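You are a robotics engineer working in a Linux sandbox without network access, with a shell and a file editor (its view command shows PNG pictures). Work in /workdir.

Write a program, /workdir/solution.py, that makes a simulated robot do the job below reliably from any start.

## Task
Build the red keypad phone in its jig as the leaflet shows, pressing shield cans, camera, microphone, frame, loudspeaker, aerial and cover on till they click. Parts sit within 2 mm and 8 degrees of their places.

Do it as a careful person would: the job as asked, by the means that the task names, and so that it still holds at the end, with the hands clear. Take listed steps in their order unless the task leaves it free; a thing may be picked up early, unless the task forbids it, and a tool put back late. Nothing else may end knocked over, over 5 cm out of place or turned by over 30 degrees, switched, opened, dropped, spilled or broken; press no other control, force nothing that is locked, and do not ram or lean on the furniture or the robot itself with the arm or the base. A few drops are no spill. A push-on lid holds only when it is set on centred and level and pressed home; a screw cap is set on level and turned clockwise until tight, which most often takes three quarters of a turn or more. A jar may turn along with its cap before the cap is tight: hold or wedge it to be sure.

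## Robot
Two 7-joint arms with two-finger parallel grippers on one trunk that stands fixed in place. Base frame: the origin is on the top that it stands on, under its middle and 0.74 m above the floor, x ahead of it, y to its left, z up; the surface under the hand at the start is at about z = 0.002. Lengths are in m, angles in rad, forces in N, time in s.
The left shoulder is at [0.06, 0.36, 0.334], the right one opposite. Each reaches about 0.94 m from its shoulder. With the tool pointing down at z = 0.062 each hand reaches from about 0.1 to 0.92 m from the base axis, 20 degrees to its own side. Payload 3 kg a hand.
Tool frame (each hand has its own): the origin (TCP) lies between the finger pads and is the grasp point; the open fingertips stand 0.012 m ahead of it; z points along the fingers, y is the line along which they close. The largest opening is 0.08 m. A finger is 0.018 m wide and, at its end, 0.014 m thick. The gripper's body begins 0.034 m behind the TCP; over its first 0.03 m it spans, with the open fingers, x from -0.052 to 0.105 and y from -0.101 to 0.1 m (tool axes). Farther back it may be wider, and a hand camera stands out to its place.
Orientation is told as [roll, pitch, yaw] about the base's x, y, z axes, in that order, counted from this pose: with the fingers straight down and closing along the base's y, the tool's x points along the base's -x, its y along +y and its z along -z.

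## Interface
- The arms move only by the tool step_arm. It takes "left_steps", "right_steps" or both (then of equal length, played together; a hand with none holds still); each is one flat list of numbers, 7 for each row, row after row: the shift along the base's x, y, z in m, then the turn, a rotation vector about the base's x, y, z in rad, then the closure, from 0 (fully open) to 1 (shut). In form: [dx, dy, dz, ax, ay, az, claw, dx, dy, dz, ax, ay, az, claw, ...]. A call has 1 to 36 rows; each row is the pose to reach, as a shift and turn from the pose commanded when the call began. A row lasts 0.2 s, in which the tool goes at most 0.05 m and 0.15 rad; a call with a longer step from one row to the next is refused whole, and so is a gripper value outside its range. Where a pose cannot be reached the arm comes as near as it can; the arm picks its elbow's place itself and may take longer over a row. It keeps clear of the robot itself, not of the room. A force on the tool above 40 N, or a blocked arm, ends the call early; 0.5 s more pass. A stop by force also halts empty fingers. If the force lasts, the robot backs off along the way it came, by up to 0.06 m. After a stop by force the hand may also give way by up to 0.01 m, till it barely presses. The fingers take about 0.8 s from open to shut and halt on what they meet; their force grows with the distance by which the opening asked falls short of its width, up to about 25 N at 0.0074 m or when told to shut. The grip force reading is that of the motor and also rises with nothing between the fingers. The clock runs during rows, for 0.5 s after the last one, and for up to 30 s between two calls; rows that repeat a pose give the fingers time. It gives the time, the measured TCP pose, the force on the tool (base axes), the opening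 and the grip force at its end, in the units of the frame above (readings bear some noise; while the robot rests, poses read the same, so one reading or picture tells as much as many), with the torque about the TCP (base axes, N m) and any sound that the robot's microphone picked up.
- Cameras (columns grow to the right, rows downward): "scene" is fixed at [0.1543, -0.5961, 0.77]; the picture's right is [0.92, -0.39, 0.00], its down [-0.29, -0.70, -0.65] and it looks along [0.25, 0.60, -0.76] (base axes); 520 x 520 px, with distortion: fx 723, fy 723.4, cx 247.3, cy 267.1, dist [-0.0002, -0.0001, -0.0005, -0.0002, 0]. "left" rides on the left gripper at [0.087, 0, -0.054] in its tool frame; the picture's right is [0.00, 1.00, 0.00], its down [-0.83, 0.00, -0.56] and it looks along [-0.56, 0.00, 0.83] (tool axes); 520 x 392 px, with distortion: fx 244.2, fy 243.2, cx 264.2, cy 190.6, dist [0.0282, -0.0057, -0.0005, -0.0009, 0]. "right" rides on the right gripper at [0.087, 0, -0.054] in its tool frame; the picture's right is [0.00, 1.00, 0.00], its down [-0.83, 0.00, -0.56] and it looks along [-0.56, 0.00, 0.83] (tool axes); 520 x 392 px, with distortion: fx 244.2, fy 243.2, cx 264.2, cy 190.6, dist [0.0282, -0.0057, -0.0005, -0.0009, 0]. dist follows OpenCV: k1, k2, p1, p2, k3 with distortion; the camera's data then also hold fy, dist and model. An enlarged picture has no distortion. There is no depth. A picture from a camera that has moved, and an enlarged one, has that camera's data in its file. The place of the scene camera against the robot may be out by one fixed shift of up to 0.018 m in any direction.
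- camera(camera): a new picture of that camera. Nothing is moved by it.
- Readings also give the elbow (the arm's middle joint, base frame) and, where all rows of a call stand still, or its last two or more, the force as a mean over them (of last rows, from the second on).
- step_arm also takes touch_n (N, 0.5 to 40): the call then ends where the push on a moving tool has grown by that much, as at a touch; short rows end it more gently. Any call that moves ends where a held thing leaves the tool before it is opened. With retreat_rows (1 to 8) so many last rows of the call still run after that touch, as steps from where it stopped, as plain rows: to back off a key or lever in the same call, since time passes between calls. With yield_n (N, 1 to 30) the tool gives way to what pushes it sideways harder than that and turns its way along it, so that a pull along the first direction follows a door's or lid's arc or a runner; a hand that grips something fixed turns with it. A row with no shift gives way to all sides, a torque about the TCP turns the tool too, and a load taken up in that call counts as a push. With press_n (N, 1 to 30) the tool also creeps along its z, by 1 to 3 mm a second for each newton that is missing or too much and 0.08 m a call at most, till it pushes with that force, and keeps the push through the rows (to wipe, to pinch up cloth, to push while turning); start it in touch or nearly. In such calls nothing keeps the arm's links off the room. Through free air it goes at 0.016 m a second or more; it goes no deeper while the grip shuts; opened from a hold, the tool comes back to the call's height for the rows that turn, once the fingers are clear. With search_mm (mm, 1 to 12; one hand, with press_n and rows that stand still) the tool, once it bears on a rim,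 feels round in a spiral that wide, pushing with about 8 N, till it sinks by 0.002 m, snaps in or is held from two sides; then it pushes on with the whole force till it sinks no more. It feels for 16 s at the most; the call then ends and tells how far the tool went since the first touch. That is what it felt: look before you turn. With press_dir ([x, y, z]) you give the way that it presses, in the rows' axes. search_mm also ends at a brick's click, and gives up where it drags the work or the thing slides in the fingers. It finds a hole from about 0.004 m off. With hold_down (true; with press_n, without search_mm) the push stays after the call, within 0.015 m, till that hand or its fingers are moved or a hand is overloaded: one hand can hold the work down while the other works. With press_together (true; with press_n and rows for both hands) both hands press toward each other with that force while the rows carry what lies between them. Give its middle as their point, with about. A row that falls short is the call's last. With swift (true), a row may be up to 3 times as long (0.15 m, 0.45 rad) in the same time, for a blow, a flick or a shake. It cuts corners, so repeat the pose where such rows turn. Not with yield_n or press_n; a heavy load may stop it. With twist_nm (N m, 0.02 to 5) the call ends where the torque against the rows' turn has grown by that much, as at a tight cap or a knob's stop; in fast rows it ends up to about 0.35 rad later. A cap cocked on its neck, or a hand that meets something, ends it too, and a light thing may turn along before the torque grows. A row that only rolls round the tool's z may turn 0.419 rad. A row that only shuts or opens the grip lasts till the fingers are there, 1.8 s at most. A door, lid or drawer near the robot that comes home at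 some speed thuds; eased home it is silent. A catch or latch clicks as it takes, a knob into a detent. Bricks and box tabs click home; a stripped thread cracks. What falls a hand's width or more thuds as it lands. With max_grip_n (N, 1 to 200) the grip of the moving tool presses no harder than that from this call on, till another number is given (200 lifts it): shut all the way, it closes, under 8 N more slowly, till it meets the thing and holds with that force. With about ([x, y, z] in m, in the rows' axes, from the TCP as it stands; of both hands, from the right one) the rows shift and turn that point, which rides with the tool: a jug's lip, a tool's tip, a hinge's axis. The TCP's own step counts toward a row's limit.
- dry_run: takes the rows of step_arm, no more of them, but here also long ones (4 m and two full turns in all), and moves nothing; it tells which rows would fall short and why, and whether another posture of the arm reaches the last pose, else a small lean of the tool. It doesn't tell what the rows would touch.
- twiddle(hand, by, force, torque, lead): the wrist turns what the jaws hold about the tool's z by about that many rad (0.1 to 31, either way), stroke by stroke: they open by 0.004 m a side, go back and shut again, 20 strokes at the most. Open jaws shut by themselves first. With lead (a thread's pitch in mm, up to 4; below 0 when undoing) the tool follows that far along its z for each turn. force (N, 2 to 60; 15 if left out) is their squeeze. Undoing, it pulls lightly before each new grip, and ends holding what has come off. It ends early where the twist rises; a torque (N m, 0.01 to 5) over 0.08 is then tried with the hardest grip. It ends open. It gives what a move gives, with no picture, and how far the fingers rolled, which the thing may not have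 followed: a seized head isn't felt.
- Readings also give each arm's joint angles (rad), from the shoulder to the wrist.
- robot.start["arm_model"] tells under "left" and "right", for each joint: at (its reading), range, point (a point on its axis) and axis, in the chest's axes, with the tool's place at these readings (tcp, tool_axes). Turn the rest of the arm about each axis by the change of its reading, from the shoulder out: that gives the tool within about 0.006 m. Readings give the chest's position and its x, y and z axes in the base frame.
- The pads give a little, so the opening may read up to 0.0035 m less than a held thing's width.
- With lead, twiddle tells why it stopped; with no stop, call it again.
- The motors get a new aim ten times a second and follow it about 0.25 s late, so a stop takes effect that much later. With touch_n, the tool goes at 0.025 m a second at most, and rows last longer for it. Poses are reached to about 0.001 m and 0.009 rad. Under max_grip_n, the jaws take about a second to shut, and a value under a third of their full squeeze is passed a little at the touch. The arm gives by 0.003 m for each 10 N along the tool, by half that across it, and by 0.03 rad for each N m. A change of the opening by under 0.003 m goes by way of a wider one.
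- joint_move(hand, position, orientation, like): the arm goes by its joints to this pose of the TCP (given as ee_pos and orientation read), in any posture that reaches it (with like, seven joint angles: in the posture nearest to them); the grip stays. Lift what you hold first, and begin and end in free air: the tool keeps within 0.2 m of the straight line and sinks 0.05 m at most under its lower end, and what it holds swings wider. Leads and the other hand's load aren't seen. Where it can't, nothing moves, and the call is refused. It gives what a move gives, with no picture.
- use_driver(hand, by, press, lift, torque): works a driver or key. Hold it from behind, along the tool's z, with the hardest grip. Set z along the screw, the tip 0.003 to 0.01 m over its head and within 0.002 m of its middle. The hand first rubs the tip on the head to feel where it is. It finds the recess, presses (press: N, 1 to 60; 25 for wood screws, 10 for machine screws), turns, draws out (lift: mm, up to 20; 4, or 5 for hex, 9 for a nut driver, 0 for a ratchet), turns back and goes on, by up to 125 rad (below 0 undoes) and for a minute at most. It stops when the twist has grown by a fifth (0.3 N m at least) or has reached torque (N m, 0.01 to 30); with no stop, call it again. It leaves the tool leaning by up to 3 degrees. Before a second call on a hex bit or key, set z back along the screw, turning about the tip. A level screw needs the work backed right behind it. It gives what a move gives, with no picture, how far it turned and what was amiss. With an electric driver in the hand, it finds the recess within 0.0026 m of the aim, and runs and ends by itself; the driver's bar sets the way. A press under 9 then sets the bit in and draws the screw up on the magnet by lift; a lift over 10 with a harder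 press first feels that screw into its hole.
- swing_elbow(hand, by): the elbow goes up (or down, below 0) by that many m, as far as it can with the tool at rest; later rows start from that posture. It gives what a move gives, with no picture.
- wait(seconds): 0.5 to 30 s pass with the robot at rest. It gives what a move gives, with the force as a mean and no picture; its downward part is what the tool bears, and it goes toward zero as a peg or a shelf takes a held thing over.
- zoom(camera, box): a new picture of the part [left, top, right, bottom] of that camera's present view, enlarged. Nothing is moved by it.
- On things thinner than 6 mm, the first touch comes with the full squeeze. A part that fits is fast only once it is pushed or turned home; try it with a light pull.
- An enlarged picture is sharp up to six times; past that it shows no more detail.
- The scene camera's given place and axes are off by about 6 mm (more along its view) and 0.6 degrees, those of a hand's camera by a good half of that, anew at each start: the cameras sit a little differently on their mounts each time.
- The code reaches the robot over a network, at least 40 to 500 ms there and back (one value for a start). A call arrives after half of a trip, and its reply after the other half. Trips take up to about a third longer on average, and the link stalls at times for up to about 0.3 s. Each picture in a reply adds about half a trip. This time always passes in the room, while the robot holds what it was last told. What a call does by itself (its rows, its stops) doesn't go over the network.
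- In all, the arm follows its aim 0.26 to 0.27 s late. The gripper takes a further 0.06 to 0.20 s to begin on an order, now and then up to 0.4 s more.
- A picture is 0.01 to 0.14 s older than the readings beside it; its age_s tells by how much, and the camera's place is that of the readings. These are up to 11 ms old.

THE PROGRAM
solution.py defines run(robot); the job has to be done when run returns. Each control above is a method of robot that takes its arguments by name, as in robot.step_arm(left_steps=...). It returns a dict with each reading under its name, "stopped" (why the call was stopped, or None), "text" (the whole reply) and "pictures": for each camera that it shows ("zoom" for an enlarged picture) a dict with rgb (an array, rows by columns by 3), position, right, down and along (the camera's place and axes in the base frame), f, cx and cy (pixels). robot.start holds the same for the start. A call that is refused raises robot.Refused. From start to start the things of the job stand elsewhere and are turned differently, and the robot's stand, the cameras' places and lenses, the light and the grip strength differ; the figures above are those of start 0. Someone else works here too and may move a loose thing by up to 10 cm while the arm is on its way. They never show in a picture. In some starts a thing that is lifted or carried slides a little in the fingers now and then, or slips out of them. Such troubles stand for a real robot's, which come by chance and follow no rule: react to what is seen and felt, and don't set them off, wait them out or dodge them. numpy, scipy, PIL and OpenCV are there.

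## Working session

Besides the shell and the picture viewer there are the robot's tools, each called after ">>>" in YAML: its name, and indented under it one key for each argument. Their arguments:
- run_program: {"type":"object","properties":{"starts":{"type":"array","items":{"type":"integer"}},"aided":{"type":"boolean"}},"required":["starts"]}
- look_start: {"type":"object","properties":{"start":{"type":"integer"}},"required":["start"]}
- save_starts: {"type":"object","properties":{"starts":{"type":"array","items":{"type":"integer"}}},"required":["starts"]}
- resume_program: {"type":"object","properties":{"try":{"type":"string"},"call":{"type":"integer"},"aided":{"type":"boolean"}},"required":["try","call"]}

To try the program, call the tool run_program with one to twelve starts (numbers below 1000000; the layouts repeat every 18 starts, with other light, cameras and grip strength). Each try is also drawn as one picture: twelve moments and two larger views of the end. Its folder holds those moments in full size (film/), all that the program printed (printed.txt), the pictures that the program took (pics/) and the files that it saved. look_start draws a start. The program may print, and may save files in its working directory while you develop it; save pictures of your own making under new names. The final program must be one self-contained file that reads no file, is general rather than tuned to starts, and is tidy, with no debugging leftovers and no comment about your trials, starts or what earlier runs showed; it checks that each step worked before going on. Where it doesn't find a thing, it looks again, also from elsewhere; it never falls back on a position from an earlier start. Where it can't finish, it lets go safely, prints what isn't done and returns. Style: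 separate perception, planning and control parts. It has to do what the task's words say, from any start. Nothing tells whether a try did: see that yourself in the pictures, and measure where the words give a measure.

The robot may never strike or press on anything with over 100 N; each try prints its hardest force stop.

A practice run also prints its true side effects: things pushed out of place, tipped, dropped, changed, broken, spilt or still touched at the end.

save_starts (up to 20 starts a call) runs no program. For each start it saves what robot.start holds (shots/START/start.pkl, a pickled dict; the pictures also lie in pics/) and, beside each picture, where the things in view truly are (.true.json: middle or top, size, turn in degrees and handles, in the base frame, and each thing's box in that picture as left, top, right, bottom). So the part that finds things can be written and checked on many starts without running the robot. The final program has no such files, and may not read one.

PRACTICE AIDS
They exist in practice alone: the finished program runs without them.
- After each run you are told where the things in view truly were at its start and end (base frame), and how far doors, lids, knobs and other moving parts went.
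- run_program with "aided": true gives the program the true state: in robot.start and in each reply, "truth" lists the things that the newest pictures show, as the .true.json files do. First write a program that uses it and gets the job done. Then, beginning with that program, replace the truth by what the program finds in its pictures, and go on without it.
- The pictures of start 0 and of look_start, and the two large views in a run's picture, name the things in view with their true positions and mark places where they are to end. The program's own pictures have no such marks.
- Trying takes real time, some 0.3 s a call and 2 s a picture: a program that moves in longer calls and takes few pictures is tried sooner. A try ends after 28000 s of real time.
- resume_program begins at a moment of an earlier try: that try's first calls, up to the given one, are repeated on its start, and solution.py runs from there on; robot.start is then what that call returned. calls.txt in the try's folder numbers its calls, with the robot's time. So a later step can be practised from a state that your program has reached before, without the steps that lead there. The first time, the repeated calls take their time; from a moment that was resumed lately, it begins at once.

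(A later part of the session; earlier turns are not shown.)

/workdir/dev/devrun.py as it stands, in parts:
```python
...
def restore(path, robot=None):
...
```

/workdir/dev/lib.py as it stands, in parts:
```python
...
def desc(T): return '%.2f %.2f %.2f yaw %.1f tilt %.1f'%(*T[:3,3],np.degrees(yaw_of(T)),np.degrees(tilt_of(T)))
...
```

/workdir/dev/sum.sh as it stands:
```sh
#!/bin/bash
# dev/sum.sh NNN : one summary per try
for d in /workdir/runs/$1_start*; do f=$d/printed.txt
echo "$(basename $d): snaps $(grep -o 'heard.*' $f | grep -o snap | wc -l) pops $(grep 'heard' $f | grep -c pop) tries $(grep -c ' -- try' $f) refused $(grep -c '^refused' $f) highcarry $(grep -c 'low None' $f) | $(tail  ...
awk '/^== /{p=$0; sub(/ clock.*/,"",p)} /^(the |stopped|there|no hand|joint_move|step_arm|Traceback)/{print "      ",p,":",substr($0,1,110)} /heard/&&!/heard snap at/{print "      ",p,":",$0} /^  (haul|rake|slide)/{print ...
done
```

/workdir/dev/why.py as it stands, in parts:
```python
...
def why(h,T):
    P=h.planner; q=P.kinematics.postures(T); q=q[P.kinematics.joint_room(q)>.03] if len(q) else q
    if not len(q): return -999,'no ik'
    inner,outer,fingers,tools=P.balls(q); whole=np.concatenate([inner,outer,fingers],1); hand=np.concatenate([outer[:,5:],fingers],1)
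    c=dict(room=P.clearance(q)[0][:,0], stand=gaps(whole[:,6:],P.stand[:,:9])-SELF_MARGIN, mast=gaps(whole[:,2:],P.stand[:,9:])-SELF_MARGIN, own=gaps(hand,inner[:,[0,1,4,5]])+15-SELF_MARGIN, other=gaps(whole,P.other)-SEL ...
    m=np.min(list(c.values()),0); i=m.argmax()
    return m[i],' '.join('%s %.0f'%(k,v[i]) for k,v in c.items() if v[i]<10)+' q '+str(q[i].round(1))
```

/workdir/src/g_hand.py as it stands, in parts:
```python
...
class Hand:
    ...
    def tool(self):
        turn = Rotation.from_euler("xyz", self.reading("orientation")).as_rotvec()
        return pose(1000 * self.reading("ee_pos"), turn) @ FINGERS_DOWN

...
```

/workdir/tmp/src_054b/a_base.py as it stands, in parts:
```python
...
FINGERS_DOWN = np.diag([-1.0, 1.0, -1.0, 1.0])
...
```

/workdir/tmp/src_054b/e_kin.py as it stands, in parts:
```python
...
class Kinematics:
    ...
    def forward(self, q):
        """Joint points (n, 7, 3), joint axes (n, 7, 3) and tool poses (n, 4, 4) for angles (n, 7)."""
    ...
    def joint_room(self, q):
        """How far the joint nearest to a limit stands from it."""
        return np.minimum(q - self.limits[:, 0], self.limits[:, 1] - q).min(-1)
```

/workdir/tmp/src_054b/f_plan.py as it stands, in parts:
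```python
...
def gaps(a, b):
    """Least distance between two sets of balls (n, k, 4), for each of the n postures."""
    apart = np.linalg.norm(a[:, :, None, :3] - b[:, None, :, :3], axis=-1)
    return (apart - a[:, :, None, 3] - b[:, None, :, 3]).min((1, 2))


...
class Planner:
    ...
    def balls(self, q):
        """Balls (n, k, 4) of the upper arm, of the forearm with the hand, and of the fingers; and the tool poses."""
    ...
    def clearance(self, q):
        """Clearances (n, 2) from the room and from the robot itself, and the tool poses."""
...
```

```bash
cd /workdir; dev/sum.sh 055 7; grep -n "" runs/055_start30/calls.txt | sed -n '183,198p' | cut -c1-420
```

```text
055_start21: snaps 1 pops 0 tries 23 refused 0 highcarry 1 | Not fitted: large shield can, microphone, camera, inner frame, aerial, vibration motor, lo
      2        == circuit board :   haul None [ 29.22 -13.04   0.  ]
      1        == circuit board :   haul None [ 29.23 -13.03   0.  ]
      1        == circuit board : the circuit board cannot be pinned down
      1        == circuit board :   haul None [ 29.22 -13.04   0.  ]
      1        == large shield can :   slide to 471.08 87.12 5.80 yaw -173.7 tilt 0.0
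      1        == large shield can :   slide to 470.53 87.04 5.80 yaw -172.0 tilt 0.0
      1        == large shield can : the large shield can is not in the fingers
055_start23: snaps 8 pops 0 tries 19 refused 0 highcarry 1 | The phone is built. clock 914.4 
055_start24: snaps 8 pops 0 tries 23 refused 3 highcarry 3 | The phone is built. clock 1154.7 
      1        == battery : the battery has not gone into its place
055_start30: snaps 0 pops 0 tries 16 refused 16 highcarry 1 | Not fitted: front shell, earpiece, display, keypad, circuit board, small shield can, large
     16        == front shell : the left hand does not get there
055_start40: snaps 7 pops 0 tries 34 refused 1 highcarry 5 | Not fitted: SIM card, torch, earphone jack, battery, back cover clock 1472.3 
      1        == earpiece :   haul None [  5.67 -31.49   0.  ]
      1        == keypad :   haul None [11.7  29.78  0.  ]
      1        == keypad : the keypad has moved
      1        == keypad :   haul None [11.96 29.68  0.  ]
      1        == microphone :   haul ('left', '216.59 178.55 20.30 yaw 104.7 tilt 0.0') [ 21.32 -23.86   0.  ]
      7        == SIM card : no hand gets there
      1        == SIM card : the SIM card has not gone into its place
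055_start43: snaps 4 pops 0 tries 32 refused 25 highcarry 2 | Not fitted: inner frame, aerial, vibration motor, loudspeaker, SIM card, torch, earphone j
      1        == large shield can :   rake ('left', '145.97 252.58 16.45 yaw -3.6 tilt 45.8')
      1        == large shield can :   rake ('left', '132.72 233.33 16.27 yaw -22.9 tilt 49.3')
      1        == large shield can :   rake ('left', '120.94 215.51 16.45 yaw -30.2 tilt 45.8')
     17        == inner frame : the left hand does not get there
183:183 293.9 s zoom
184:184 296.4 s joint_move
185:185 298.8 s joint_move
186:186 300.0 s joint_move
187:187 300.2 s zoom
188:188 301.5 s joint_move
189:189 302.6 s joint_move
190:190 302.9 s zoom
191:191 304.2 s step_arm
192:192 305.4 s joint_move
193:193 307.2 s step_arm
194:194 308.5 s step_arm
195:195 309.8 s step_arm
196:196 311.2 s step_arm
197:197 312.4 s step_arm
198:198 313.8 s step_arm
```

```bash
cd /workdir; cat dev/off.py dev/why.py; cat src/e_kin.py; ls runs/055_start30 | head -50 | tr '\n' ' '; grep -v "^refused\|^the left hand does\|^== \| -- try" runs/055_start30/printed.txt | tail -22 | cut -c1-220
```

```text
# offline: restore a checkpoint
exec(open('/workdir/dev/lib.py').read())
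exec(open('/workdir/dev/devrun.py').read())
def state(k,which=-1):
    fs=sorted(glob.glob(f'/workdir/runs/03[46]_start{k}/state_*.pk'))+sorted(glob.glob(f'/workdir/runs/039_start{k}/state_*.pk'))
    return restore(fs[which]) if fs else None
# why is a pose infeasible?
def why(h,T):
    P=h.planner; q=P.kinematics.postures(T); q=q[P.kinematics.joint_room(q)>.03] if len(q) else q
    if not len(q): return -999,'no ik'
    inner,outer,fingers,tools=P.balls(q); whole=np.concatenate([inner,outer,fingers],1); hand=np.concatenate([outer[:,5:],fingers],1)
    c=dict(room=P.clearance(q)[0][:,0], stand=gaps(whole[:,6:],P.stand[:,:9])-SELF_MARGIN, mast=gaps(whole[:,2:],P.stand[:,9:])-SELF_MARGIN, own=gaps(hand,inner[:,[0,1,4,5]])+15-SELF_MARGIN, other=gaps(whole,P.other)-SELF_MARGIN)
    m=np.min(list(c.values()),0); i=m.argmax()
    return m[i],' '.join('%s %.0f'%(k,v[i]) for k,v in c.items() if v[i]<10)+' q '+str(q[i].round(1))
# ======================================================================================
# Planning: arm kinematics
# ======================================================================================


def turn_about(axis, angle):
    """Rotation matrices (n, 3, 3) about unit axes (n, 3) by angles (n)."""
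    K = np.cross(np.eye(3), axis[..., None, :])
    s, c = np.sin(angle)[..., None, None], np.cos(angle)[..., None, None]
    return np.eye(3) + s * K + (1 - c) * (K @ K)


def angle_about(axis, a, b):
    """Angle about the axis that takes a to b; both stand square to it."""
    return np.arctan2(np.sum(axis * np.cross(a, b), -1), np.sum(a * b, -1))


class Kinematics:
    """Forward and closed-form inverse kinematics of one arm, from the robot's arm model."""

    def __init__(self, model, chest):
        self.at = np.array(model["at"])
        self.limits = np.array(model["range"])
        self.axes = unit(np.array(model["axis"]))
        self.points = apply(chest, 1000 * np.array(model["point"]))
        self.axes = self.axes @ chest[:3, :3].T
        self.tool = np.eye(4)
        self.tool[:3, :3] = Rotation.from_matrix(np.array(model["tool_axes"]).T).as_matrix()
        self.tool[:3, 3] = 1000 * np.array(model["tcp"])
        self.tool = chest @ self.tool
        shoulder, upper, elbow, wrist, _, flange = self.points[1:]
        self.shoulder = shoulder
        self.upper_arm, self.forearm = np.linalg.norm(elbow - shoulder), np.linalg.norm(wrist - elbow)
        along = self.tool[:3, 2]
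        self.wrist_back = (self.tool[:3, 3] - wrist) @ along
        aside = self.tool[:3, 3] - wrist - self.wrist_back * along
        self.wrist_aside = np.linalg.norm(aside)
        upper_axis = unit(upper - shoulder)
        fore_axis = self.axes[4] * np.sign(self.axes[4] @ (elbow - wrist))
        self.upper_offset = np.arccos(upper_axis @ unit(elbow - shoulder))
        self.fore_offset = np.arccos(fore_axis @ unit(elbow - wrist))
        plane = np.cross(fore_axis, shoulder - wrist)
        natural = [upper_axis, plane, fore_axis, np.cross(along, aside), along]
        self.signs = [np.sign(a @ b) for a, b in zip(self.axes[2:], natural)]

    def forward(self, q):
        """Joint points (n, 7, 3), joint axes (n, 7, 3) and tool poses (n, 4, 4) for angles (n, 7)."""
        q = np.atleast_2d(q)
        R, t = np.tile(np.eye(3), (len(q), 1, 1)), np.zeros((len(q), 3))
        points, axes = [], []
        for i in range(7):
            points.append(R @ self.points[i] + t)
            axes.append(R @ self.axes[i])
            R = turn_about(axes[i], q[:, i] - self.at[i]) @ R
            t = points[i] - R @ self.points[i]
        tools = np.tile(np.eye(4), (len(q), 1, 1))
        tools[:, :3, :3], tools[:, :3, 3] = R @ self.tool[:3, :3], R @ self.tool[:3, 3] + t
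        return np.stack(points, 1), np.stack(axes, 1), tools

    def postures(self, T, steps=120):
        """All joint angles (n, 7) within the limits that reach T, sampled round the tool's axis."""
        phi = np.tile(np.linspace(0, 2 * np.pi, steps, endpoint=False), 4)[:, None]
        branch = np.tile(np.repeat([1.0, -1.0], steps), 2)[:, None]
        flip = np.repeat([1.0, -1.0], 2 * steps)[:, None]
        along = np.broadcast_to(T[:3, 2], (len(phi), 3))
        aside = np.cos(phi) * T[:3, 0] + np.sin(phi) * T[:3, 1]
        wrist = T[:3, 3] - self.wrist_back * along - self.wrist_aside * aside
        span = np.linalg.norm(self.shoulder - wrist, axis=1, keepdims=True)
        back = (self.shoulder - wrist) / span
        a, b = self.upper_arm, self.forearm
        with np.errstate(invalid="ignore"):
            at_wrist = np.arccos((b * b + span**2 - a * a) / (2 * b * span)) + self.fore_offset
            at_shoulder = np.arccos((a * a + span**2 - b * b) / (2 * a * span)) + self.upper_offset
            u, v = np.sum(back * aside, 1, keepdims=True), np.sum(back * along, 1, keepdims=True)
            lean = np.arctan2(v, u) + branch * np.arccos(np.cos(at_wrist) / np.hypot(u, v))
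        fore = np.cos(lean) * aside + np.sin(lean) * along
        plane = unit(np.cross(fore, back))
        upper = -np.cos(at_shoulder) * back + np.sin(at_shoulder) * np.cross(back, plane)
        wanted = [s * w for s, w in zip(self.signs, [upper, plane, fore, np.cross(along, aside), along])]
        wanted = [flip * unit(np.cross(self.axes[0], upper))] + wanted + [T[:3, 0]]
        held = list(self.axes[1:]) + [self.tool[:3, 0]]
        R, q = np.tile(np.eye(3), (len(phi), 1, 1)), np.zeros((len(phi), 7))
        for i in range(7):
            axis = R @ self.axes[i]
            angle = angle_about(axis, R @ held[i], wanted[i])
            R = turn_about(axis, angle) @ R
            middle = self.limits[i].mean()
            q[:, i] = middle + wrap(self.at[i] + angle - middle)
        return q[self.joint_room(q) > 0]

    def joint_room(self, q):
        """How far the joint nearest to a limit stands from it."""
        return np.minimum(q - self.limits[:, 0], self.limits[:, 1] - q).min(-1)


001_calibration_left.pkl 002_calibration_right.pkl 003_steep_large_shield_can.pkl 004_found_large_shield_can.pkl 005_found_large_shield_can.pkl 006_held_large_shield_can.pkl 007_held_large_shield_can.pkl 008_found_front_shell.pkl 009_held_front_shell.pkl 010_held_front_shell.pkl calls.txt film film.png pics printed.txt solution.py state_0120.pk state_0164.pk state_0193.pk state_0194.pk state_0195.pk state_0196.pk state_0197.pk state_0198.pk state_0199.pk state_0200.pk state_0201.pk state_0202.pk state_0203.pk state_0204.pk state_0205.pk state_0206.pk    found 346.33 366.38 11.24 yaw -81.6 tilt 42.8 sup 0.85 like 0.99
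  plan large shield can 346.33 366.38 11.24 yaw -81.6 tilt 42.8 aside ('left', 1, 'cost 5.2 open 25 turn 0', '0.00 0.00 12.80 yaw 180.0 tilt 0.0')
   steep 0.55 ['0.16', '0.07', '0.05'] -0.04 0.09 0.05 yaw 0.0 tilt 0.0
   found 346.37 366.43 11.38 yaw -81.5 tilt 42.4 sup 0.73 like 0.87
  plan large shield can 346.37 366.43 11.38 yaw -81.5 tilt 42.4 aside ('left', 1, 'cost 3.6 open 25 turn 0', '0.00 0.00 12.80 yaw 180.0 tilt 0.0')
   before grip [ 0.13 -0.14 -0.  ] sup 0.88 F -0.3
   held [-0.04 -0.11  0.12] [-0.06  0.19 -0.07] sup 0.87 w 19.50
    low None floor 42
    low 4 floor 42
   held [-0.04  0.01 -0.05] [-0.05  0.26 -0.04] sup 0.93 w 19.50
   release at [-0.   0.   0.1] F -0.1
  plan front shell 437.54 563.18 2.00 yaw 0.5 tilt 0.0 direct ('left', 0, 'cost 4.5 open 59 turn 0', '0.00 0.00 13.80 yaw -90.0 tilt 0.0')
   steep 0.41 ['0.62', '0.18'] -0.10 -0.16 0.00 yaw -0.1 tilt 0.0
   found 437.41 563.00 2.02 yaw 0.4 tilt 0.2 sup 0.79 like 0.94
  plan front shell 437.39 562.97 2.00 yaw 0.4 tilt 0.0 direct ('left', 0, 'cost 4.5 open 59 turn 0', '0.00 0.00 13.80 yaw -90.0 tilt 0.0')
   before grip [-0.02  0.05 -0.  ] sup 0.83 F -1.0
   held [ 0.28  0.17 -0.13] [ 0.06 -0.02 -0.01] sup 0.82 w 53.90
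    low 2 floor 37
   held [-0.05 -0.19  0.03] [ 0.03 -0.06 -0.03] sup 0.82 w 53.90
   release at [ 0. -0.  0.] F -0.5
Not fitted: front shell, earpiece, display, keypad, circuit board, small shield can, large shield can, microphone, camera, inner frame, aerial, vibration motor, loudspeaker, SIM card, torch, earphone jack, battery, back 
clock 326.6
```

```bash
cd /workdir; cat > tmp/t12.py <<'EOF'
exec(open('dev/off.py').read()); exec(open('dev/why.py').read())
np.set_printoptions(precision=3, suppress=True, linewidth=200)
for f in ['runs/055_start30/state_0193.pk','runs/055_start30/state_0194.pk','runs/055_start30/state_0206.pk','runs/055_start43/state_0907.pk','runs/055_start43/state_0921.pk']:
    b=restore(f); h=b.arms.hands[0]; P=h.planner
    q=h.joints; print(f, desc(h.tool@FINGERS_DOWN), q, 'room', P.kinematics.joint_room(q), 'clear', P.clearance(q)[0], h.opening, h.asked_opening)
    inner,outer,fingers,tools=P.balls(q); whole=np.concatenate([inner,outer,fingers],1); hand=np.concatenate([outer[:,5:],fingers],1)
    print('  stand',gaps(whole[:,6:],P.stand[:,:9]),'mast',gaps(whole[:,2:],P.stand[:,9:]),'own',gaps(hand,inner[:,[0,1,4,5]]),'other',gaps(whole,P.other), 'elbow', P.kinematics.forward(q)[0][0,3])
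    print('  ',b.link.reply['text'][:300].replace('\n',' | '))
print(P.kinematics.limits.T)
EOF
python tmp/t12.py
```

```text
runs/055_start30/state_0193.pk 314.60 320.80 50.90 yaw -179.8 tilt 0.2 [-0.625  0.113  0.457  3.016 -1.108  0.059 -2.201] room 0.020869999999999944 clear [[64.514 -3.933]] 57.8 58.0
  stand [14.067] mast [283.562] own [113.733] other [9303.184] elbow [169.728 394.303 639.559]
   clock: 307.2 | left_ee_pos: [0.3146, 0.3208, 0.0509] | left_orientation: [-0.002, -0.003, -3.138] | left_contact_force: [-0.2, -0.4, 0.7] | left_torque: [0.02, 0.01, -0.01] | left_width: 0.0578 | left_grasp_force: 0.0 | left_joint angles: [-0.625, 0.113, 0.457, 3.016, -1.108, 0.059, -2.201] | left_elbow: [0.1696, 0
runs/055_start30/state_0194.pk 314.50 320.70 50.90 yaw -179.8 tilt 0.2 [-0.625  0.113  0.457  3.016 -1.11   0.059 -2.199] room 0.020869999999999944 clear [[64.509 -4.027]] 57.8 58.0
  stand [13.973] mast [283.562] own [113.588] other [9303.184] elbow [169.728 394.303 639.559]
   clock: 308.5 | left_ee_pos: [0.3145, 0.3207, 0.0509] | left_orientation: [-0.002, -0.003, -3.138] | left_contact_force: [0.8, -0.1, -0.5] | left_torque: [0.03, 0.01, 0.02] | left_width: 0.0578 | left_grasp_force: 0.1 | left_joint angles: [-0.625, 0.113, 0.457, 3.016, -1.11, 0.059, -2.199] | left_elbow: [0.1696, 0.3
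runs/055_start30/state_0206.pk 314.50 320.70 50.90 yaw -179.8 tilt 0.2 [-0.625  0.113  0.457  3.016 -1.11   0.059 -2.199] room 0.020869999999999944 clear [[64.509 -4.027]] 57.8 58.0
  stand [13.973] mast [283.562] own [113.588] other [9303.184] elbow [169.728 394.303 639.559]
   clock: 324.0 | left_ee_pos: [0.3145, 0.3207, 0.0509] | left_orientation: [-0.002, -0.003, -3.138] | left_contact_force: [0.5, -0.6, 0.1] | left_torque: [-0.01, 0.02, 0.02] | left_width: 0.0578 | left_grasp_force: 0.2 | left_joint angles: [-0.625, 0.113, 0.457, 3.016, -1.11, 0.059, -2.199] | left_elbow: [0.1696, 0.3
runs/055_start43/state_0907.pk 312.30 419.30 50.20 yaw 179.9 tilt 0.2 [-1.056  0.129  0.487  3.002 -1.187  0.063 -2.529] room 0.03487000000000018 clear [[64.072 -3.498]] 54.199999999999996 54.0
  stand [14.502] mast [288.614] own [111.223] other [9306.218] elbow [149.069 439.404 638.012]
   clock: 1239.9 | left_ee_pos: [0.3123, 0.4193, 0.0502] | left_orientation: [0.0, 0.004, 3.14] | left_contact_force: [-0.1, -0.2, 0.3] | left_torque: [0.02, 0.01, 0.0] | left_width: 0.0542 | left_grasp_force: 0.0 | left_joint angles: [-1.056, 0.129, 0.487, 3.002, -1.187, 0.063, -2.529] | left_elbow: [0.1495, 0.4394, 
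runs/055_start43/state_0921.pk 312.40 419.40 50.20 yaw 179.9 tilt 0.2 [-1.054  0.129  0.487  3.002 -1.189  0.063 -2.529] room 0.03487000000000018 clear [[64.08  -3.579]] 54.199999999999996 54.0
  stand [14.421] mast [288.604] own [111.073] other [9306.209] elbow [149.228 439.225 638.012]
   clock: 1259.0 | left_ee_pos: [0.3124, 0.4194, 0.0502] | left_orientation: [0.0, 0.004, 3.14] | left_contact_force: [-0.5, -0.6, -0.2] | left_torque: [0.01, 0.03, 0.01] | left_width: 0.0542 | left_grasp_force: 0.0 | left_joint angles: [-1.054, 0.129, 0.487, 3.002, -1.189, 0.063, -2.529] | left_elbow: [0.1495, 0.4394
[[-2.862 -1.728 -2.862  0.105 -2.862 -0.576 -3.648]
 [ 2.862  1.728  2.862  3.037  2.862  3.124  2.077]]
```

```bash
cd /workdir; awk '/^== large shield/{p=1} p' runs/055_start21/printed.txt | grep -v "steep\|^==\|found" | cut -c1-190 | head -75
```

```text
 -- try large shield can true [473  95   7] yaw -105.0 tilt 0 call 514 real 623
  plan large shield can 472.84 96.09 2.00 yaw -104.8 tilt 0.0 aside None
  plan large shield can 473.01 94.37 5.80 yaw -105.0 tilt 0.0 aside None
  slide to 471.08 87.12 5.80 yaw -173.7 tilt 0.0
    touch z 8.20 F 1.8
    drag z 8.10 F 2.5
 -- try large shield can true [474  90   7] yaw -132.0 tilt 0 call 526 real 657
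  plan large shield can 471.08 87.12 5.80 yaw -173.7 tilt 0.0 direct ('left', 1, 'cost 1.4 open 25 turn 180', '0.00 0.00 12.80 yaw 0.0 tilt 0.0')
  plan large shield can 473.53 90.39 5.80 yaw -131.9 tilt 0.0 aside None
  slide to 470.53 87.04 5.80 yaw -172.0 tilt 0.0
    touch z 8.20 F 3.6
    drag z 8.00 F 3.7
 -- try large shield can true [472  88   7] yaw -161.0 tilt 0 call 541 real 695
  plan large shield can 470.53 87.04 5.80 yaw -172.0 tilt 0.0 direct ('left', 1, 'cost 1.3 open 25 turn 180', '0.00 0.00 12.80 yaw 0.0 tilt 0.0')
  plan large shield can 471.43 88.07 5.80 yaw -160.5 tilt 0.0 direct ('left', 1, 'cost 4.8 open 22 turn 180', '-5.00 0.00 12.80 yaw 0.0 tilt 0.0')
   before grip [0.01 0.22 0.  ] sup 0.95 F -0.5
the large shield can is not in the fingers
 -- try large shield can true [472  88   7] yaw -160.0 tilt 0 call 560 real 714
  plan large shield can 471.43 88.07 5.80 yaw -160.5 tilt 0.0 direct ('left', 1, 'cost 6.3 open 22 turn 0', '5.00 0.00 12.80 yaw 0.0 tilt 0.0')
  plan large shield can 472.38 87.94 5.80 yaw -159.8 tilt 0.0 direct ('left', 1, 'cost 6.4 open 22 turn 0', '5.00 0.00 12.80 yaw 0.0 tilt 0.0')
   before grip [-1.02 -1.26 -0.  ] sup 0.91 F 0.0
the large shield can has moved
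 -- try large shield can true [472  90  43] yaw -160.0 tilt 0 call 579 real 732
  plan large shield can 472.38 87.94 5.80 yaw -159.8 tilt 0.0 direct ('left', 1, 'cost 8.8 open 22 turn 180', '-5.00 0.00 12.80 yaw 0.0 tilt 0.0')
  plan large shield can 472.07 102.09 5.80 yaw -168.3 tilt 0.0 aside None
  slide to 470.40 87.96 5.80 yaw -179.8 tilt 0.0
    touch z 10.10 F 3.0
    drag z 10.10 F 0.7
 -- try large shield can true [471  93   7] yaw -171.0 tilt 0 call 593 real 772
  plan large shield can 470.40 87.96 5.80 yaw -179.8 tilt 0.0 direct ('left', 1, 'cost 1.4 open 25 turn 180', '0.00 0.00 12.80 yaw 0.0 tilt 0.0')
  plan large shield can 471.21 93.11 5.80 yaw -170.6 tilt 0.0 aside None
  slide to 468.98 88.18 5.80 yaw 177.9 tilt 0.0
    touch z 8.10 F 2.8
    drag z 8.00 F 2.8
 -- try large shield can true [470  89   7] yaw 179.0 tilt 0 call 608 real 815
  plan large shield can 468.98 88.18 5.80 yaw 177.9 tilt 0.0 direct ('left', 1, 'cost 1.4 open 25 turn 180', '0.00 0.00 12.80 yaw 0.0 tilt 0.0')
  plan large shield can 469.76 89.02 5.80 yaw 178.9 tilt 0.0 direct ('left', 1, 'cost 4.4 open 22 turn 180', '0.00 0.00 12.80 yaw 0.0 tilt 0.0')
the left hand does not get there
 -- try large shield can true [470  86   7] yaw 178.0 tilt 0 call 635 real 842
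  plan large shield can 469.76 89.02 5.80 yaw 178.9 tilt 0.0 direct ('left', 1, 'cost 6.6 open 22 turn 0', '5.00 0.00 12.80 yaw 0.0 tilt 0.0')
  plan large shield can 470.06 85.58 5.80 yaw 178.4 tilt 0.0 direct ('left', 1, 'cost 6.6 open 22 turn 0', '5.00 0.00 12.80 yaw 0.0 tilt 0.0')
the left hand does not get there
 -- try large shield can true [471  83   7] yaw 178.0 tilt 0 call 662 real 872
  plan large shield can 470.06 85.58 5.80 yaw 178.4 tilt 0.0 direct ('right', 1, 'cost 9.8 open 22 turn 0', '0.00 0.00 12.80 yaw 180.0 tilt 0.0')
  plan large shield can 470.72 82.69 5.80 yaw 177.9 tilt 0.0 aside None
  slide to 470.88 87.19 5.80 yaw 177.9 tilt 0.0
    touch z 8.10 F 2.0
    drag z 8.00 F 2.7
 -- try large shield can true [471  87   7] yaw 178.0 tilt 0 call 676 real 914
  plan large shield can 470.88 87.19 5.80 yaw 177.9 tilt 0.0 direct ('right', 1, 'cost 5.3 open 25 turn 0', '0.00 0.00 12.80 yaw 180.0 tilt 0.0')
  plan large shield can 470.59 86.94 5.80 yaw 177.9 tilt 0.0 direct ('right', 1, 'cost 5.3 open 25 turn 0', '0.00 0.00 12.80 yaw 180.0 tilt 0.0')
the right hand does not get there
 -- try large shield can true [471  87   7] yaw 178.0 tilt 0 call 703 real 941
  plan large shield can 470.59 86.94 5.80 yaw 177.9 tilt 0.0 direct ('right', 1, 'cost 7.7 open 25 turn 180', '-5.00 0.00 12.80 yaw 180.0 tilt 0.0')
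  plan large shield can 471.17 86.98 5.80 yaw 177.8 tilt 0.0 direct ('right', 1, 'cost 7.7 open 25 turn 180', '-5.00 0.00 12.80 yaw 180.0 tilt 0.0')
the right hand does not get there
 -- try large shield can true [472  86   7] yaw 178.0 tilt 0 call 729 real 970
  plan large shield can 471.17 86.98 5.80 yaw 177.8 tilt 0.0 direct ('right', 1, 'cost 15.3 open 25 turn 0', '0.00 0.00 12.80 yaw 180.0 tilt 0.0')
  plan large shield can 471.40 86.47 5.80 yaw 177.6 tilt 0.0 direct ('right', 1, 'cost 15.3 open 25 turn 0', '0.00 0.00 12.80 yaw 180.0 tilt 0.0')
the right hand does not get there
 -- try large shield can true [472  86   7] yaw 178.0 tilt 0 call 756 real 1002
  plan large shield can 471.40 86.47 5.80 yaw 177.6 tilt 0.0 direct ('right', 1, 'cost 17.8 open 25 turn 180', '-5.00 0.00 12.80 yaw 180.0 tilt 0.0')
  plan large shield can 471.65 85.93 5.37 yaw 177.6 tilt 0.0 direct ('right', 1, 'cost 19.9 open 25 turn 180', '-5.00 0.00 13.23 yaw 180.0 tilt 0.0')
the right hand does not get there
 -- try large shield can true [472  85   7] yaw 177.0 tilt 0 call 783 real 1033
  plan large shield can 471.65 85.93 5.37 yaw 177.6 tilt 0.0 direct ('left', 1, 'cost 21.4 open 25 turn 180', '0.00 0.00 13.08 yaw 0.0 tilt 0.0')
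  plan large shield can 472.00 85.42 5.81 yaw 177.7 tilt 0.0 direct ('left', 1, 'cost 22.4 open 22 turn 180', '0.00 0.00 12.80 yaw 0.0 tilt 0.0')
the left hand does not get there
 -- try large shield can true [471  84   7] yaw 177.0 tilt 0 call 812 real 1060
  plan large shield can 472.00 85.42 5.81 yaw 177.7 tilt 0.0 direct ('left', 1, 'cost 24.9 open 22 turn 0', '5.00 0.00 12.80 yaw 0.0 tilt 0.0')
  plan large shield can 471.42 83.42 5.80 yaw 177.1 tilt 0.0 aside None
  slide to 471.57 86.41 5.80 yaw 177.1 tilt 0.0
    touch z 8.10 F 2.1
    drag z 8.20 F 2.9
 -- try large shield can true [471  86   7] yaw 177.0 tilt 0 call 827 real 1093
```

```bash
cd /workdir; awk '/^== SIM/{p=1} p' runs/055_start40/printed.txt | cut -c1-190 | head -32; awk '/^== circuit/{p=1} /^== small/{p=0} p' runs/055_start21/printed.txt | cut -c1-170 | head -40
```

```text
== SIM card clock 1125.4
 -- try SIM card true [155 102  13] yaw -75.0 tilt 0 call 836 real 1089
  plan SIM card 153.64 101.98 13.10 yaw -75.4 tilt 0.0 direct ('left', 0, 'cost 13.0 open 20 turn 0', '0.00 0.00 9.30 yaw -90.0 tilt 0.0')
   steep 0.68 ['0.74', '0.11'] 0.61 0.86 0.00 yaw -0.3 tilt 0.0
   found 154.61 101.70 13.02 yaw -75.6 tilt 0.4 sup 0.86 like 0.94
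  plan SIM card 154.63 101.82 13.10 yaw -75.4 tilt 0.0 direct ('left', 0, 'cost 13.0 open 20 turn 0', '0.00 0.00 9.30 yaw -90.0 tilt 0.0')
   before grip [-0.01 -0.18 -0.  ] sup 0.80 F 1.2
   held [ 0.08 -0.03  0.01] [ 0.42  0.2  -0.12] sup 0.70 w 14.40
    low 1 floor 45
   held [ 0.08 -0.03  0.01] [-0.33 -0.44  0.52] sup 0.72 w 14.40
   release at [-0.   -0.    7.53] F 0.4
   host inner frame 0.27 -0.50 16.10 yaw 0.7 tilt 0.0
   host front shell 0.30 -0.59 10.00 yaw -0.0 tilt 0.0 sup 0.88 vis 0.12
   RESULT SIM card [-0.56 -0.12  0.93] [-1.67  3.92 -0.3 ] misfit 0.58 1.81 sup 0.79 like 0.95
no hand gets there
== SIM card clock 1170.9
 -- try SIM card true [243 370  22] yaw -90.0 tilt 5 call 870 real 1132
   host inner frame 0.13 -0.49 16.10 yaw 0.7 tilt 0.0
   host front shell 0.14 -0.39 10.00 yaw -0.0 tilt 0.0 sup 0.89 vis 0.15
   RESULT SIM card [-0.6   0.37  1.1 ] [ 0.25  3.88 -0.29] misfit 0.72 1.65 sup 0.76 like 0.99
no hand gets there
== SIM card clock 1184.1
 -- try SIM card true [243 370  22] yaw -90.0 tilt 5 call 879 real 1144
   host inner frame 0.35 -0.14 16.10 yaw 0.7 tilt 0.0
   host front shell 0.37 -0.09 10.00 yaw -0.1 tilt 0.0 sup 0.84 vis 0.13
   RESULT SIM card [-0.69  0.26  1.36] [ 0.27  2.77 -0.33] misfit 0.76 1.78 sup 0.82 like 0.94
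no hand gets there
== SIM card clock 1193.2
 -- try SIM card true [243 370  22] yaw -90.0 tilt 5 call 887 real 1153
   host inner frame 0.21 -0.43 16.10 yaw 0.7 tilt 0.0
   host front shell 0.24 -0.30 10.00 yaw -0.1 tilt 0.0 sup 0.84 vis 0.13
   RESULT SIM card [-0.69  0.3   1.32] [ 0.21  2.74 -0.32] misfit 0.78 1.72 sup 0.81 like 0.94
== circuit board clock 288.7
 -- try circuit board true [208 294  15] yaw -61.0 tilt 0 call 268 real 250
  plan circuit board 207.65 294.63 13.10 yaw -60.8 tilt 0.0 aside ('right', 0, 'cost 17.3 open 56 turn 0', '0.00 41.33 11.40 yaw 90.0 tilt 0.0')
   steep 0.56 ['0.52', '0.05', '0.03'] 0.51 -0.22 -0.00 yaw -0.1 tilt 0.0
   found 207.76 294.11 13.17 yaw -61.0 tilt 0.3 sup 0.85 like 0.85
  plan circuit board 207.77 294.30 13.10 yaw -61.0 tilt 0.0 direct ('left', 0, 'cost 23.5 open 80 turn 0', '12.50 15.00 11.60 yaw -90.0 tilt 0.0')
   steep 0.52 ['0.61', '0.09', '0.07'] 0.42 -0.15 -0.00 yaw 0.3 tilt 0.0
   found 207.67 293.89 12.83 yaw -60.7 tilt 0.3 sup 0.85 like 0.79
  plan circuit board 207.91 294.04 13.10 yaw -60.8 tilt 0.0 aside ('right', 0, 'cost 18.6 open 56 turn 0', '0.00 41.33 11.40 yaw 90.0 tilt 0.0')
   steep 0.61 ['0.56', '0.05', '0.05'] -0.17 0.17 -0.00 yaw -0.1 tilt 0.0
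   found 207.89 294.23 13.18 yaw -60.9 tilt 0.3 sup 0.85 like 0.85
  plan circuit board 207.73 294.33 13.10 yaw -61.0 tilt 0.0 direct ('left', 0, 'cost 23.6 open 80 turn 0', '12.50 15.00 11.60 yaw -90.0 tilt 0.0')
   steep 0.54 ['0.61', '0.09', '0.06'] 0.55 0.01 -0.00 yaw 0.3 tilt 0.0
   found 207.62 293.94 12.66 yaw -60.7 tilt 0.2 sup 0.83 like 0.82
  haul None [ 29.22 -13.04   0.  ]
  plan circuit board 207.78 294.17 13.10 yaw -60.8 tilt 0.0 aside ('right', 0, 'cost 18.7 open 56 turn 0', '0.00 41.33 11.40 yaw 90.0 tilt 0.0')
   steep 0.58 ['0.57', '0.05', '0.05'] -0.27 0.01 -0.00 yaw -0.1 tilt 0.0
   found 207.71 294.45 13.03 yaw -61.0 tilt 0.2 sup 0.87 like 0.84
  plan circuit board 207.77 294.42 13.10 yaw -61.0 tilt 0.0 direct ('left', 0, 'cost 23.5 open 80 turn 0', '12.50 15.00 11.60 yaw -90.0 tilt 0.0')
   steep 0.53 ['0.61', '0.09', '0.09'] 0.30 -0.23 -0.00 yaw 0.3 tilt 0.0
   found 207.60 294.06 12.90 yaw -60.7 tilt 0.3 sup 0.86 like 0.81
  haul None [ 29.22 -13.04   0.  ]
  plan circuit board 207.81 294.17 13.10 yaw -60.8 tilt 0.0 aside ('right', 0, 'cost 18.7 open 56 turn 0', '0.00 41.33 11.40 yaw 90.0 tilt 0.0')
   steep 0.56 ['0.53', '0.05', '0.05'] -0.03 0.05 0.00 yaw -0.1 tilt 0.0
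   found 207.85 294.23 13.10 yaw -61.0 tilt 0.3 sup 0.86 like 0.84
  plan circuit board 207.84 294.28 13.10 yaw -61.0 tilt 0.0 direct ('left', 0, 'cost 23.5 open 80 turn 0', '12.50 15.00 11.60 yaw -90.0 tilt 0.0')
   steep 0.55 ['0.61', '0.10', '0.08'] 0.42 -0.20 -0.00 yaw 0.3 tilt 0.0
   found 207.50 293.89 12.60 yaw -60.7 tilt 0.2 sup 0.84 like 0.82
  haul None [ 29.23 -13.03   0.  ]
  plan circuit board 207.85 294.18 13.10 yaw -60.8 tilt 0.0 aside ('right', 0, 'cost 18.7 open 56 turn 0', '0.00 41.33 11.40 yaw 90.0 tilt 0.0')
   steep 0.53 ['0.51', '0.05', '0.04'] -0.02 -0.02 -0.00 yaw -0.1 tilt 0.0
   found 207.82 294.18 13.15 yaw -61.0 tilt 0.2 sup 0.86 like 0.84
  plan circuit board 207.76 294.28 13.10 yaw -61.0 tilt 0.0 direct ('left', 0, 'cost 23.5 open 80 turn 0', '12.50 15.00 11.60 yaw -90.0 tilt 0.0')
   steep 0.53 ['0.60', '0.09', '0.09'] 0.24 -0.13 -0.00 yaw 0.3 tilt 0.0
   found 207.68 294.01 12.99 yaw -60.7 tilt 0.3 sup 0.85 like 0.83
the circuit board cannot be pinned down
== circuit board clock 515.7
 -- try circuit board true [208 294  15] yaw -61.0 tilt 0 call 364 real 434
  plan circuit board 207.75 294.06 13.10 yaw -60.8 tilt 0.0 aside ('right', 0, 'cost 18.7 open 56 turn 0', '0.00 41.33 11.40 yaw 90.0 tilt 0.0')
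   steep 0.54 ['0.55', '0.05', '0.05'] -0.18 -0.04 -0.00 yaw -0.1 tilt 0.0
```

```bash
cd /workdir; sed -n '95,235p' src/c_see.py
```

```text
LEVEL = np.array([50, 50, 1e-3, 1e-5, 1e-5, 1.0])  # how far a fit may go: shift along and turn about x, y, z
UPRIGHT = np.array([50, 50, 50, 1e-5, 1e-5, 1.0])
FREE = np.array([50, 50, 50, 1.0, 1.0, 1.0])


class Trace:
    """The strength of the picture's edges along short lines across a model's visible edges."""

    HALF = 14
    FAINT = 0.025

    def __init__(self, model, T, view, reach, cover=()):
        eye = view.camera[:3, 3]
        points = apply(T, model.points)
        seen = view.sees(points) & ~model.hides(model.points, apply(inverse(T), eye))
        for other, place in cover:
            seen &= ~other.hides(apply(inverse(place), points), apply(inverse(place), eye))
        self.view, self.index, points = view, np.flatnonzero(seen), points[seen]
        self.pixels = view.project(points)
        outward = model.normals[seen] @ T[:3, :3].T
        along = unit(view.project(points + 0.1 * np.cross(T[:3, 2], outward)) - self.pixels)
        self.across = along[:, ::-1] * [1, -1]
        self.across *= np.sign(np.sum(self.across * (view.project(points + 0.1 * outward) - self.pixels), 1))[:, None]
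        self.pixel_size = view.pixel_size(T[:3, 3])
        self.step = max(0.7, reach / self.pixel_size / (self.HALF - 3))
        self.offsets = np.arange(-self.HALF, self.HALF + 1) * self.step
        local = apply(inverse(view.camera), points)
        slope = np.c_[self.across * view.focal, -np.sum(self.across * (self.pixels - view.centre), 1)] / local[:, 2:]
        slope = slope @ view.camera[:3, :3].T
        self.jacobian = np.c_[slope, np.cross(points - T[:3, 3], slope)]
        self.strength = np.zeros((len(points), len(self.offsets)))
        if len(points):
            lines = self.pixels[:, None] + self.across[:, None] * self.offsets[:, None]
            sideways = np.array([-1.5, 0, 1.5])[:, None, None, None] * self.step * along[:, None]
            taps = view.sample((lines + sideways).reshape(-1, len(self.offsets), 2), 0.5 * self.step)
            gradient = gaussian_filter1d(taps.reshape(3, *lines.shape[:2], 3).mean(0), 1.0, axis=1, order=1)
            contrast = model.contrasts[seen][:, None]
            signed = np.maximum(-np.sum(gradient * contrast, -1), 0)
            self.strength = np.where(contrast.any(-1), signed, np.linalg.norm(gradient, axis=-1))

    def peaks(self):
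        """Per line, 0 to 1 at each local peak of the edge strength, and 0 elsewhere."""
        s = self.strength
        peak = (s >= np.roll(s, 1, 1)) & (s > np.roll(s, -1, 1))
        peak[:, [0, -1]] = False
        return peak * s**2 / (s**2 + self.FAINT**2) * np.sqrt(s / (s.max(1, keepdims=True, initial=0) + 1e-9))

    def nearest(self, window):
        """Per line, the offset in pixels and the weight of the best edge within about the window."""
        spread = max(window / self.pixel_size, 1.5)
        merit = self.peaks() * np.exp(-0.5 * (self.offsets / spread) ** 2)
        rows, best = np.arange(len(merit)), np.clip(merit.argmax(1), 1, 2 * self.HALF - 1)
        before, here, after = (self.strength[rows, best + k] for k in (-1, 0, 1))
        between_steps = np.clip((before - after) / (2 * (before - 2 * here + after) - 1e-9), -0.5, 0.5)
        return self.offsets[best] + between_steps * self.step, merit[rows, best]


def moved(T, change):
    """T shifted and turned about its own origin, in base axes."""
    out = pose(turn=change[3:]) @ T
    out[:3, 3] = T[:3, 3] + change[:3]
    return out


def sweep(model, T, views, reach, cover=()):
    """The best pose on a grid of shifts and turns within the thing's own plane."""
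    steps = np.linspace(-reach, reach, 11)
    turns = steps * min(1 / model.radius, 0.2 / reach) if model.symmetry else [0.0]
    grid = np.array(list(itertools.product(steps, steps, turns)))
    changes = np.c_[grid[:, :2] @ T[:3, :2].T, grid[:, 2:] * T[:3, 2]]
    score = -1e-3 * np.linalg.norm(grid, axis=1)
    for view in views:
        trace = Trace(model, T, view, 1.3 * reach, cover)
        merit = gaussian_filter1d(trace.peaks(), 1.2, axis=1, mode="constant")
        cells = np.round(changes @ trace.jacobian.T / trace.step).astype(int) + trace.HALF
        score += merit[np.arange(len(merit)), np.clip(cells, 0, 2 * trace.HALF)].sum(1)
    return moved(T, changes[score.argmax()])


@dataclass
class Fit:
    pose: np.ndarray
    support: float  # share of the visible edges that the pictures show
    likeness: float  # share of the visible faces that have their colour
    visible: float  # share of the edges in view

    @property
    def score(self):
        return self.support * self.likeness


def fit(model, T, views, reach=3.0, freedom=LEVEL, cover=(), axes=np.eye(4)):
    """Refines a pose that is out by up to about reach. The freedom is given along the axes."""
    start, spin = T, np.kron(np.eye(2), axes[:3, :3])
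    stiffness = spin @ np.diag((freedom * [1, 1, 1, 1, 1, 1 if model.symmetry else 1e-3]) ** -2) @ spin.T
    while reach > 0.7:
        T = sweep(model, T, views, reach, cover)
        reach /= 3
    for window in (0.7, 0.5, 0.35, 0.25):
        rows, targets, weights = [], [], []
        for view in views:
            trace = Trace(model, T, view, 2.5 * window, cover)
            offsets, merit = trace.nearest(window)
            noise = max(0.25, 0.8 * trace.pixel_size) / trace.pixel_size
            rows.append(trace.jacobian / noise), targets.append(offsets / noise), weights.append(merit)
        rows, targets, weights = np.vstack(rows), np.concatenate(targets), np.concatenate(weights)
        gone = np.r_[T[:3, 3] - start[:3, 3], rotvec(T @ inverse(start))]
        change = np.zeros(6)
        for _ in range(4):
            w = weights / (1 + (targets - rows @ change) ** 2) / 4
            change = np.linalg.solve(rows.T * w @ rows + stiffness, rows.T * w @ targets - stiffness @ gone)
        T = moved(T, change)
    visible = len(weights) / len(model.points) / len(views)
    return Fit(T, float(weights.mean()) if len(weights) else 0.0, likeness(model, T, views, cover), visible)


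def colour_match(seen, expected):
    """0 to 1: how alike two log colours are. Brightness counts for little."""
    difference = seen - expected
    brightness = difference.mean(-1)
    tint = difference - brightness[..., None]
    return 1 / (1 + (np.sum(tint**2, -1) / 0.25**2 + brightness**2 / 0.6**2) ** 2 / 4)


def likeness(model, T, views, cover=()):
    matches = []
    points = apply(T, model.face_points)
    for view in views:
        eye = view.camera[:3, 3]
        seen = view.sees(points) & ~model.hides(model.face_points, apply(inverse(T), eye))
        for other, place in cover:
            seen &= ~other.hides(apply(inverse(place), points), apply(inverse(place), eye))
        if seen.any():
            colours = view.sample(view.project(points[seen])[None], 1.0)[0]
            matches.append(colour_match(colours, model.colours[model.face_owners[seen]]))
    return float(np.concatenate(matches).mean()) if matches else 0.0


def along_sight(T, view, rise):
    """T moved along the line of sight until it is higher by the rise."""
    ray = T[:3, 3] - view.camera[:3, 3]
```

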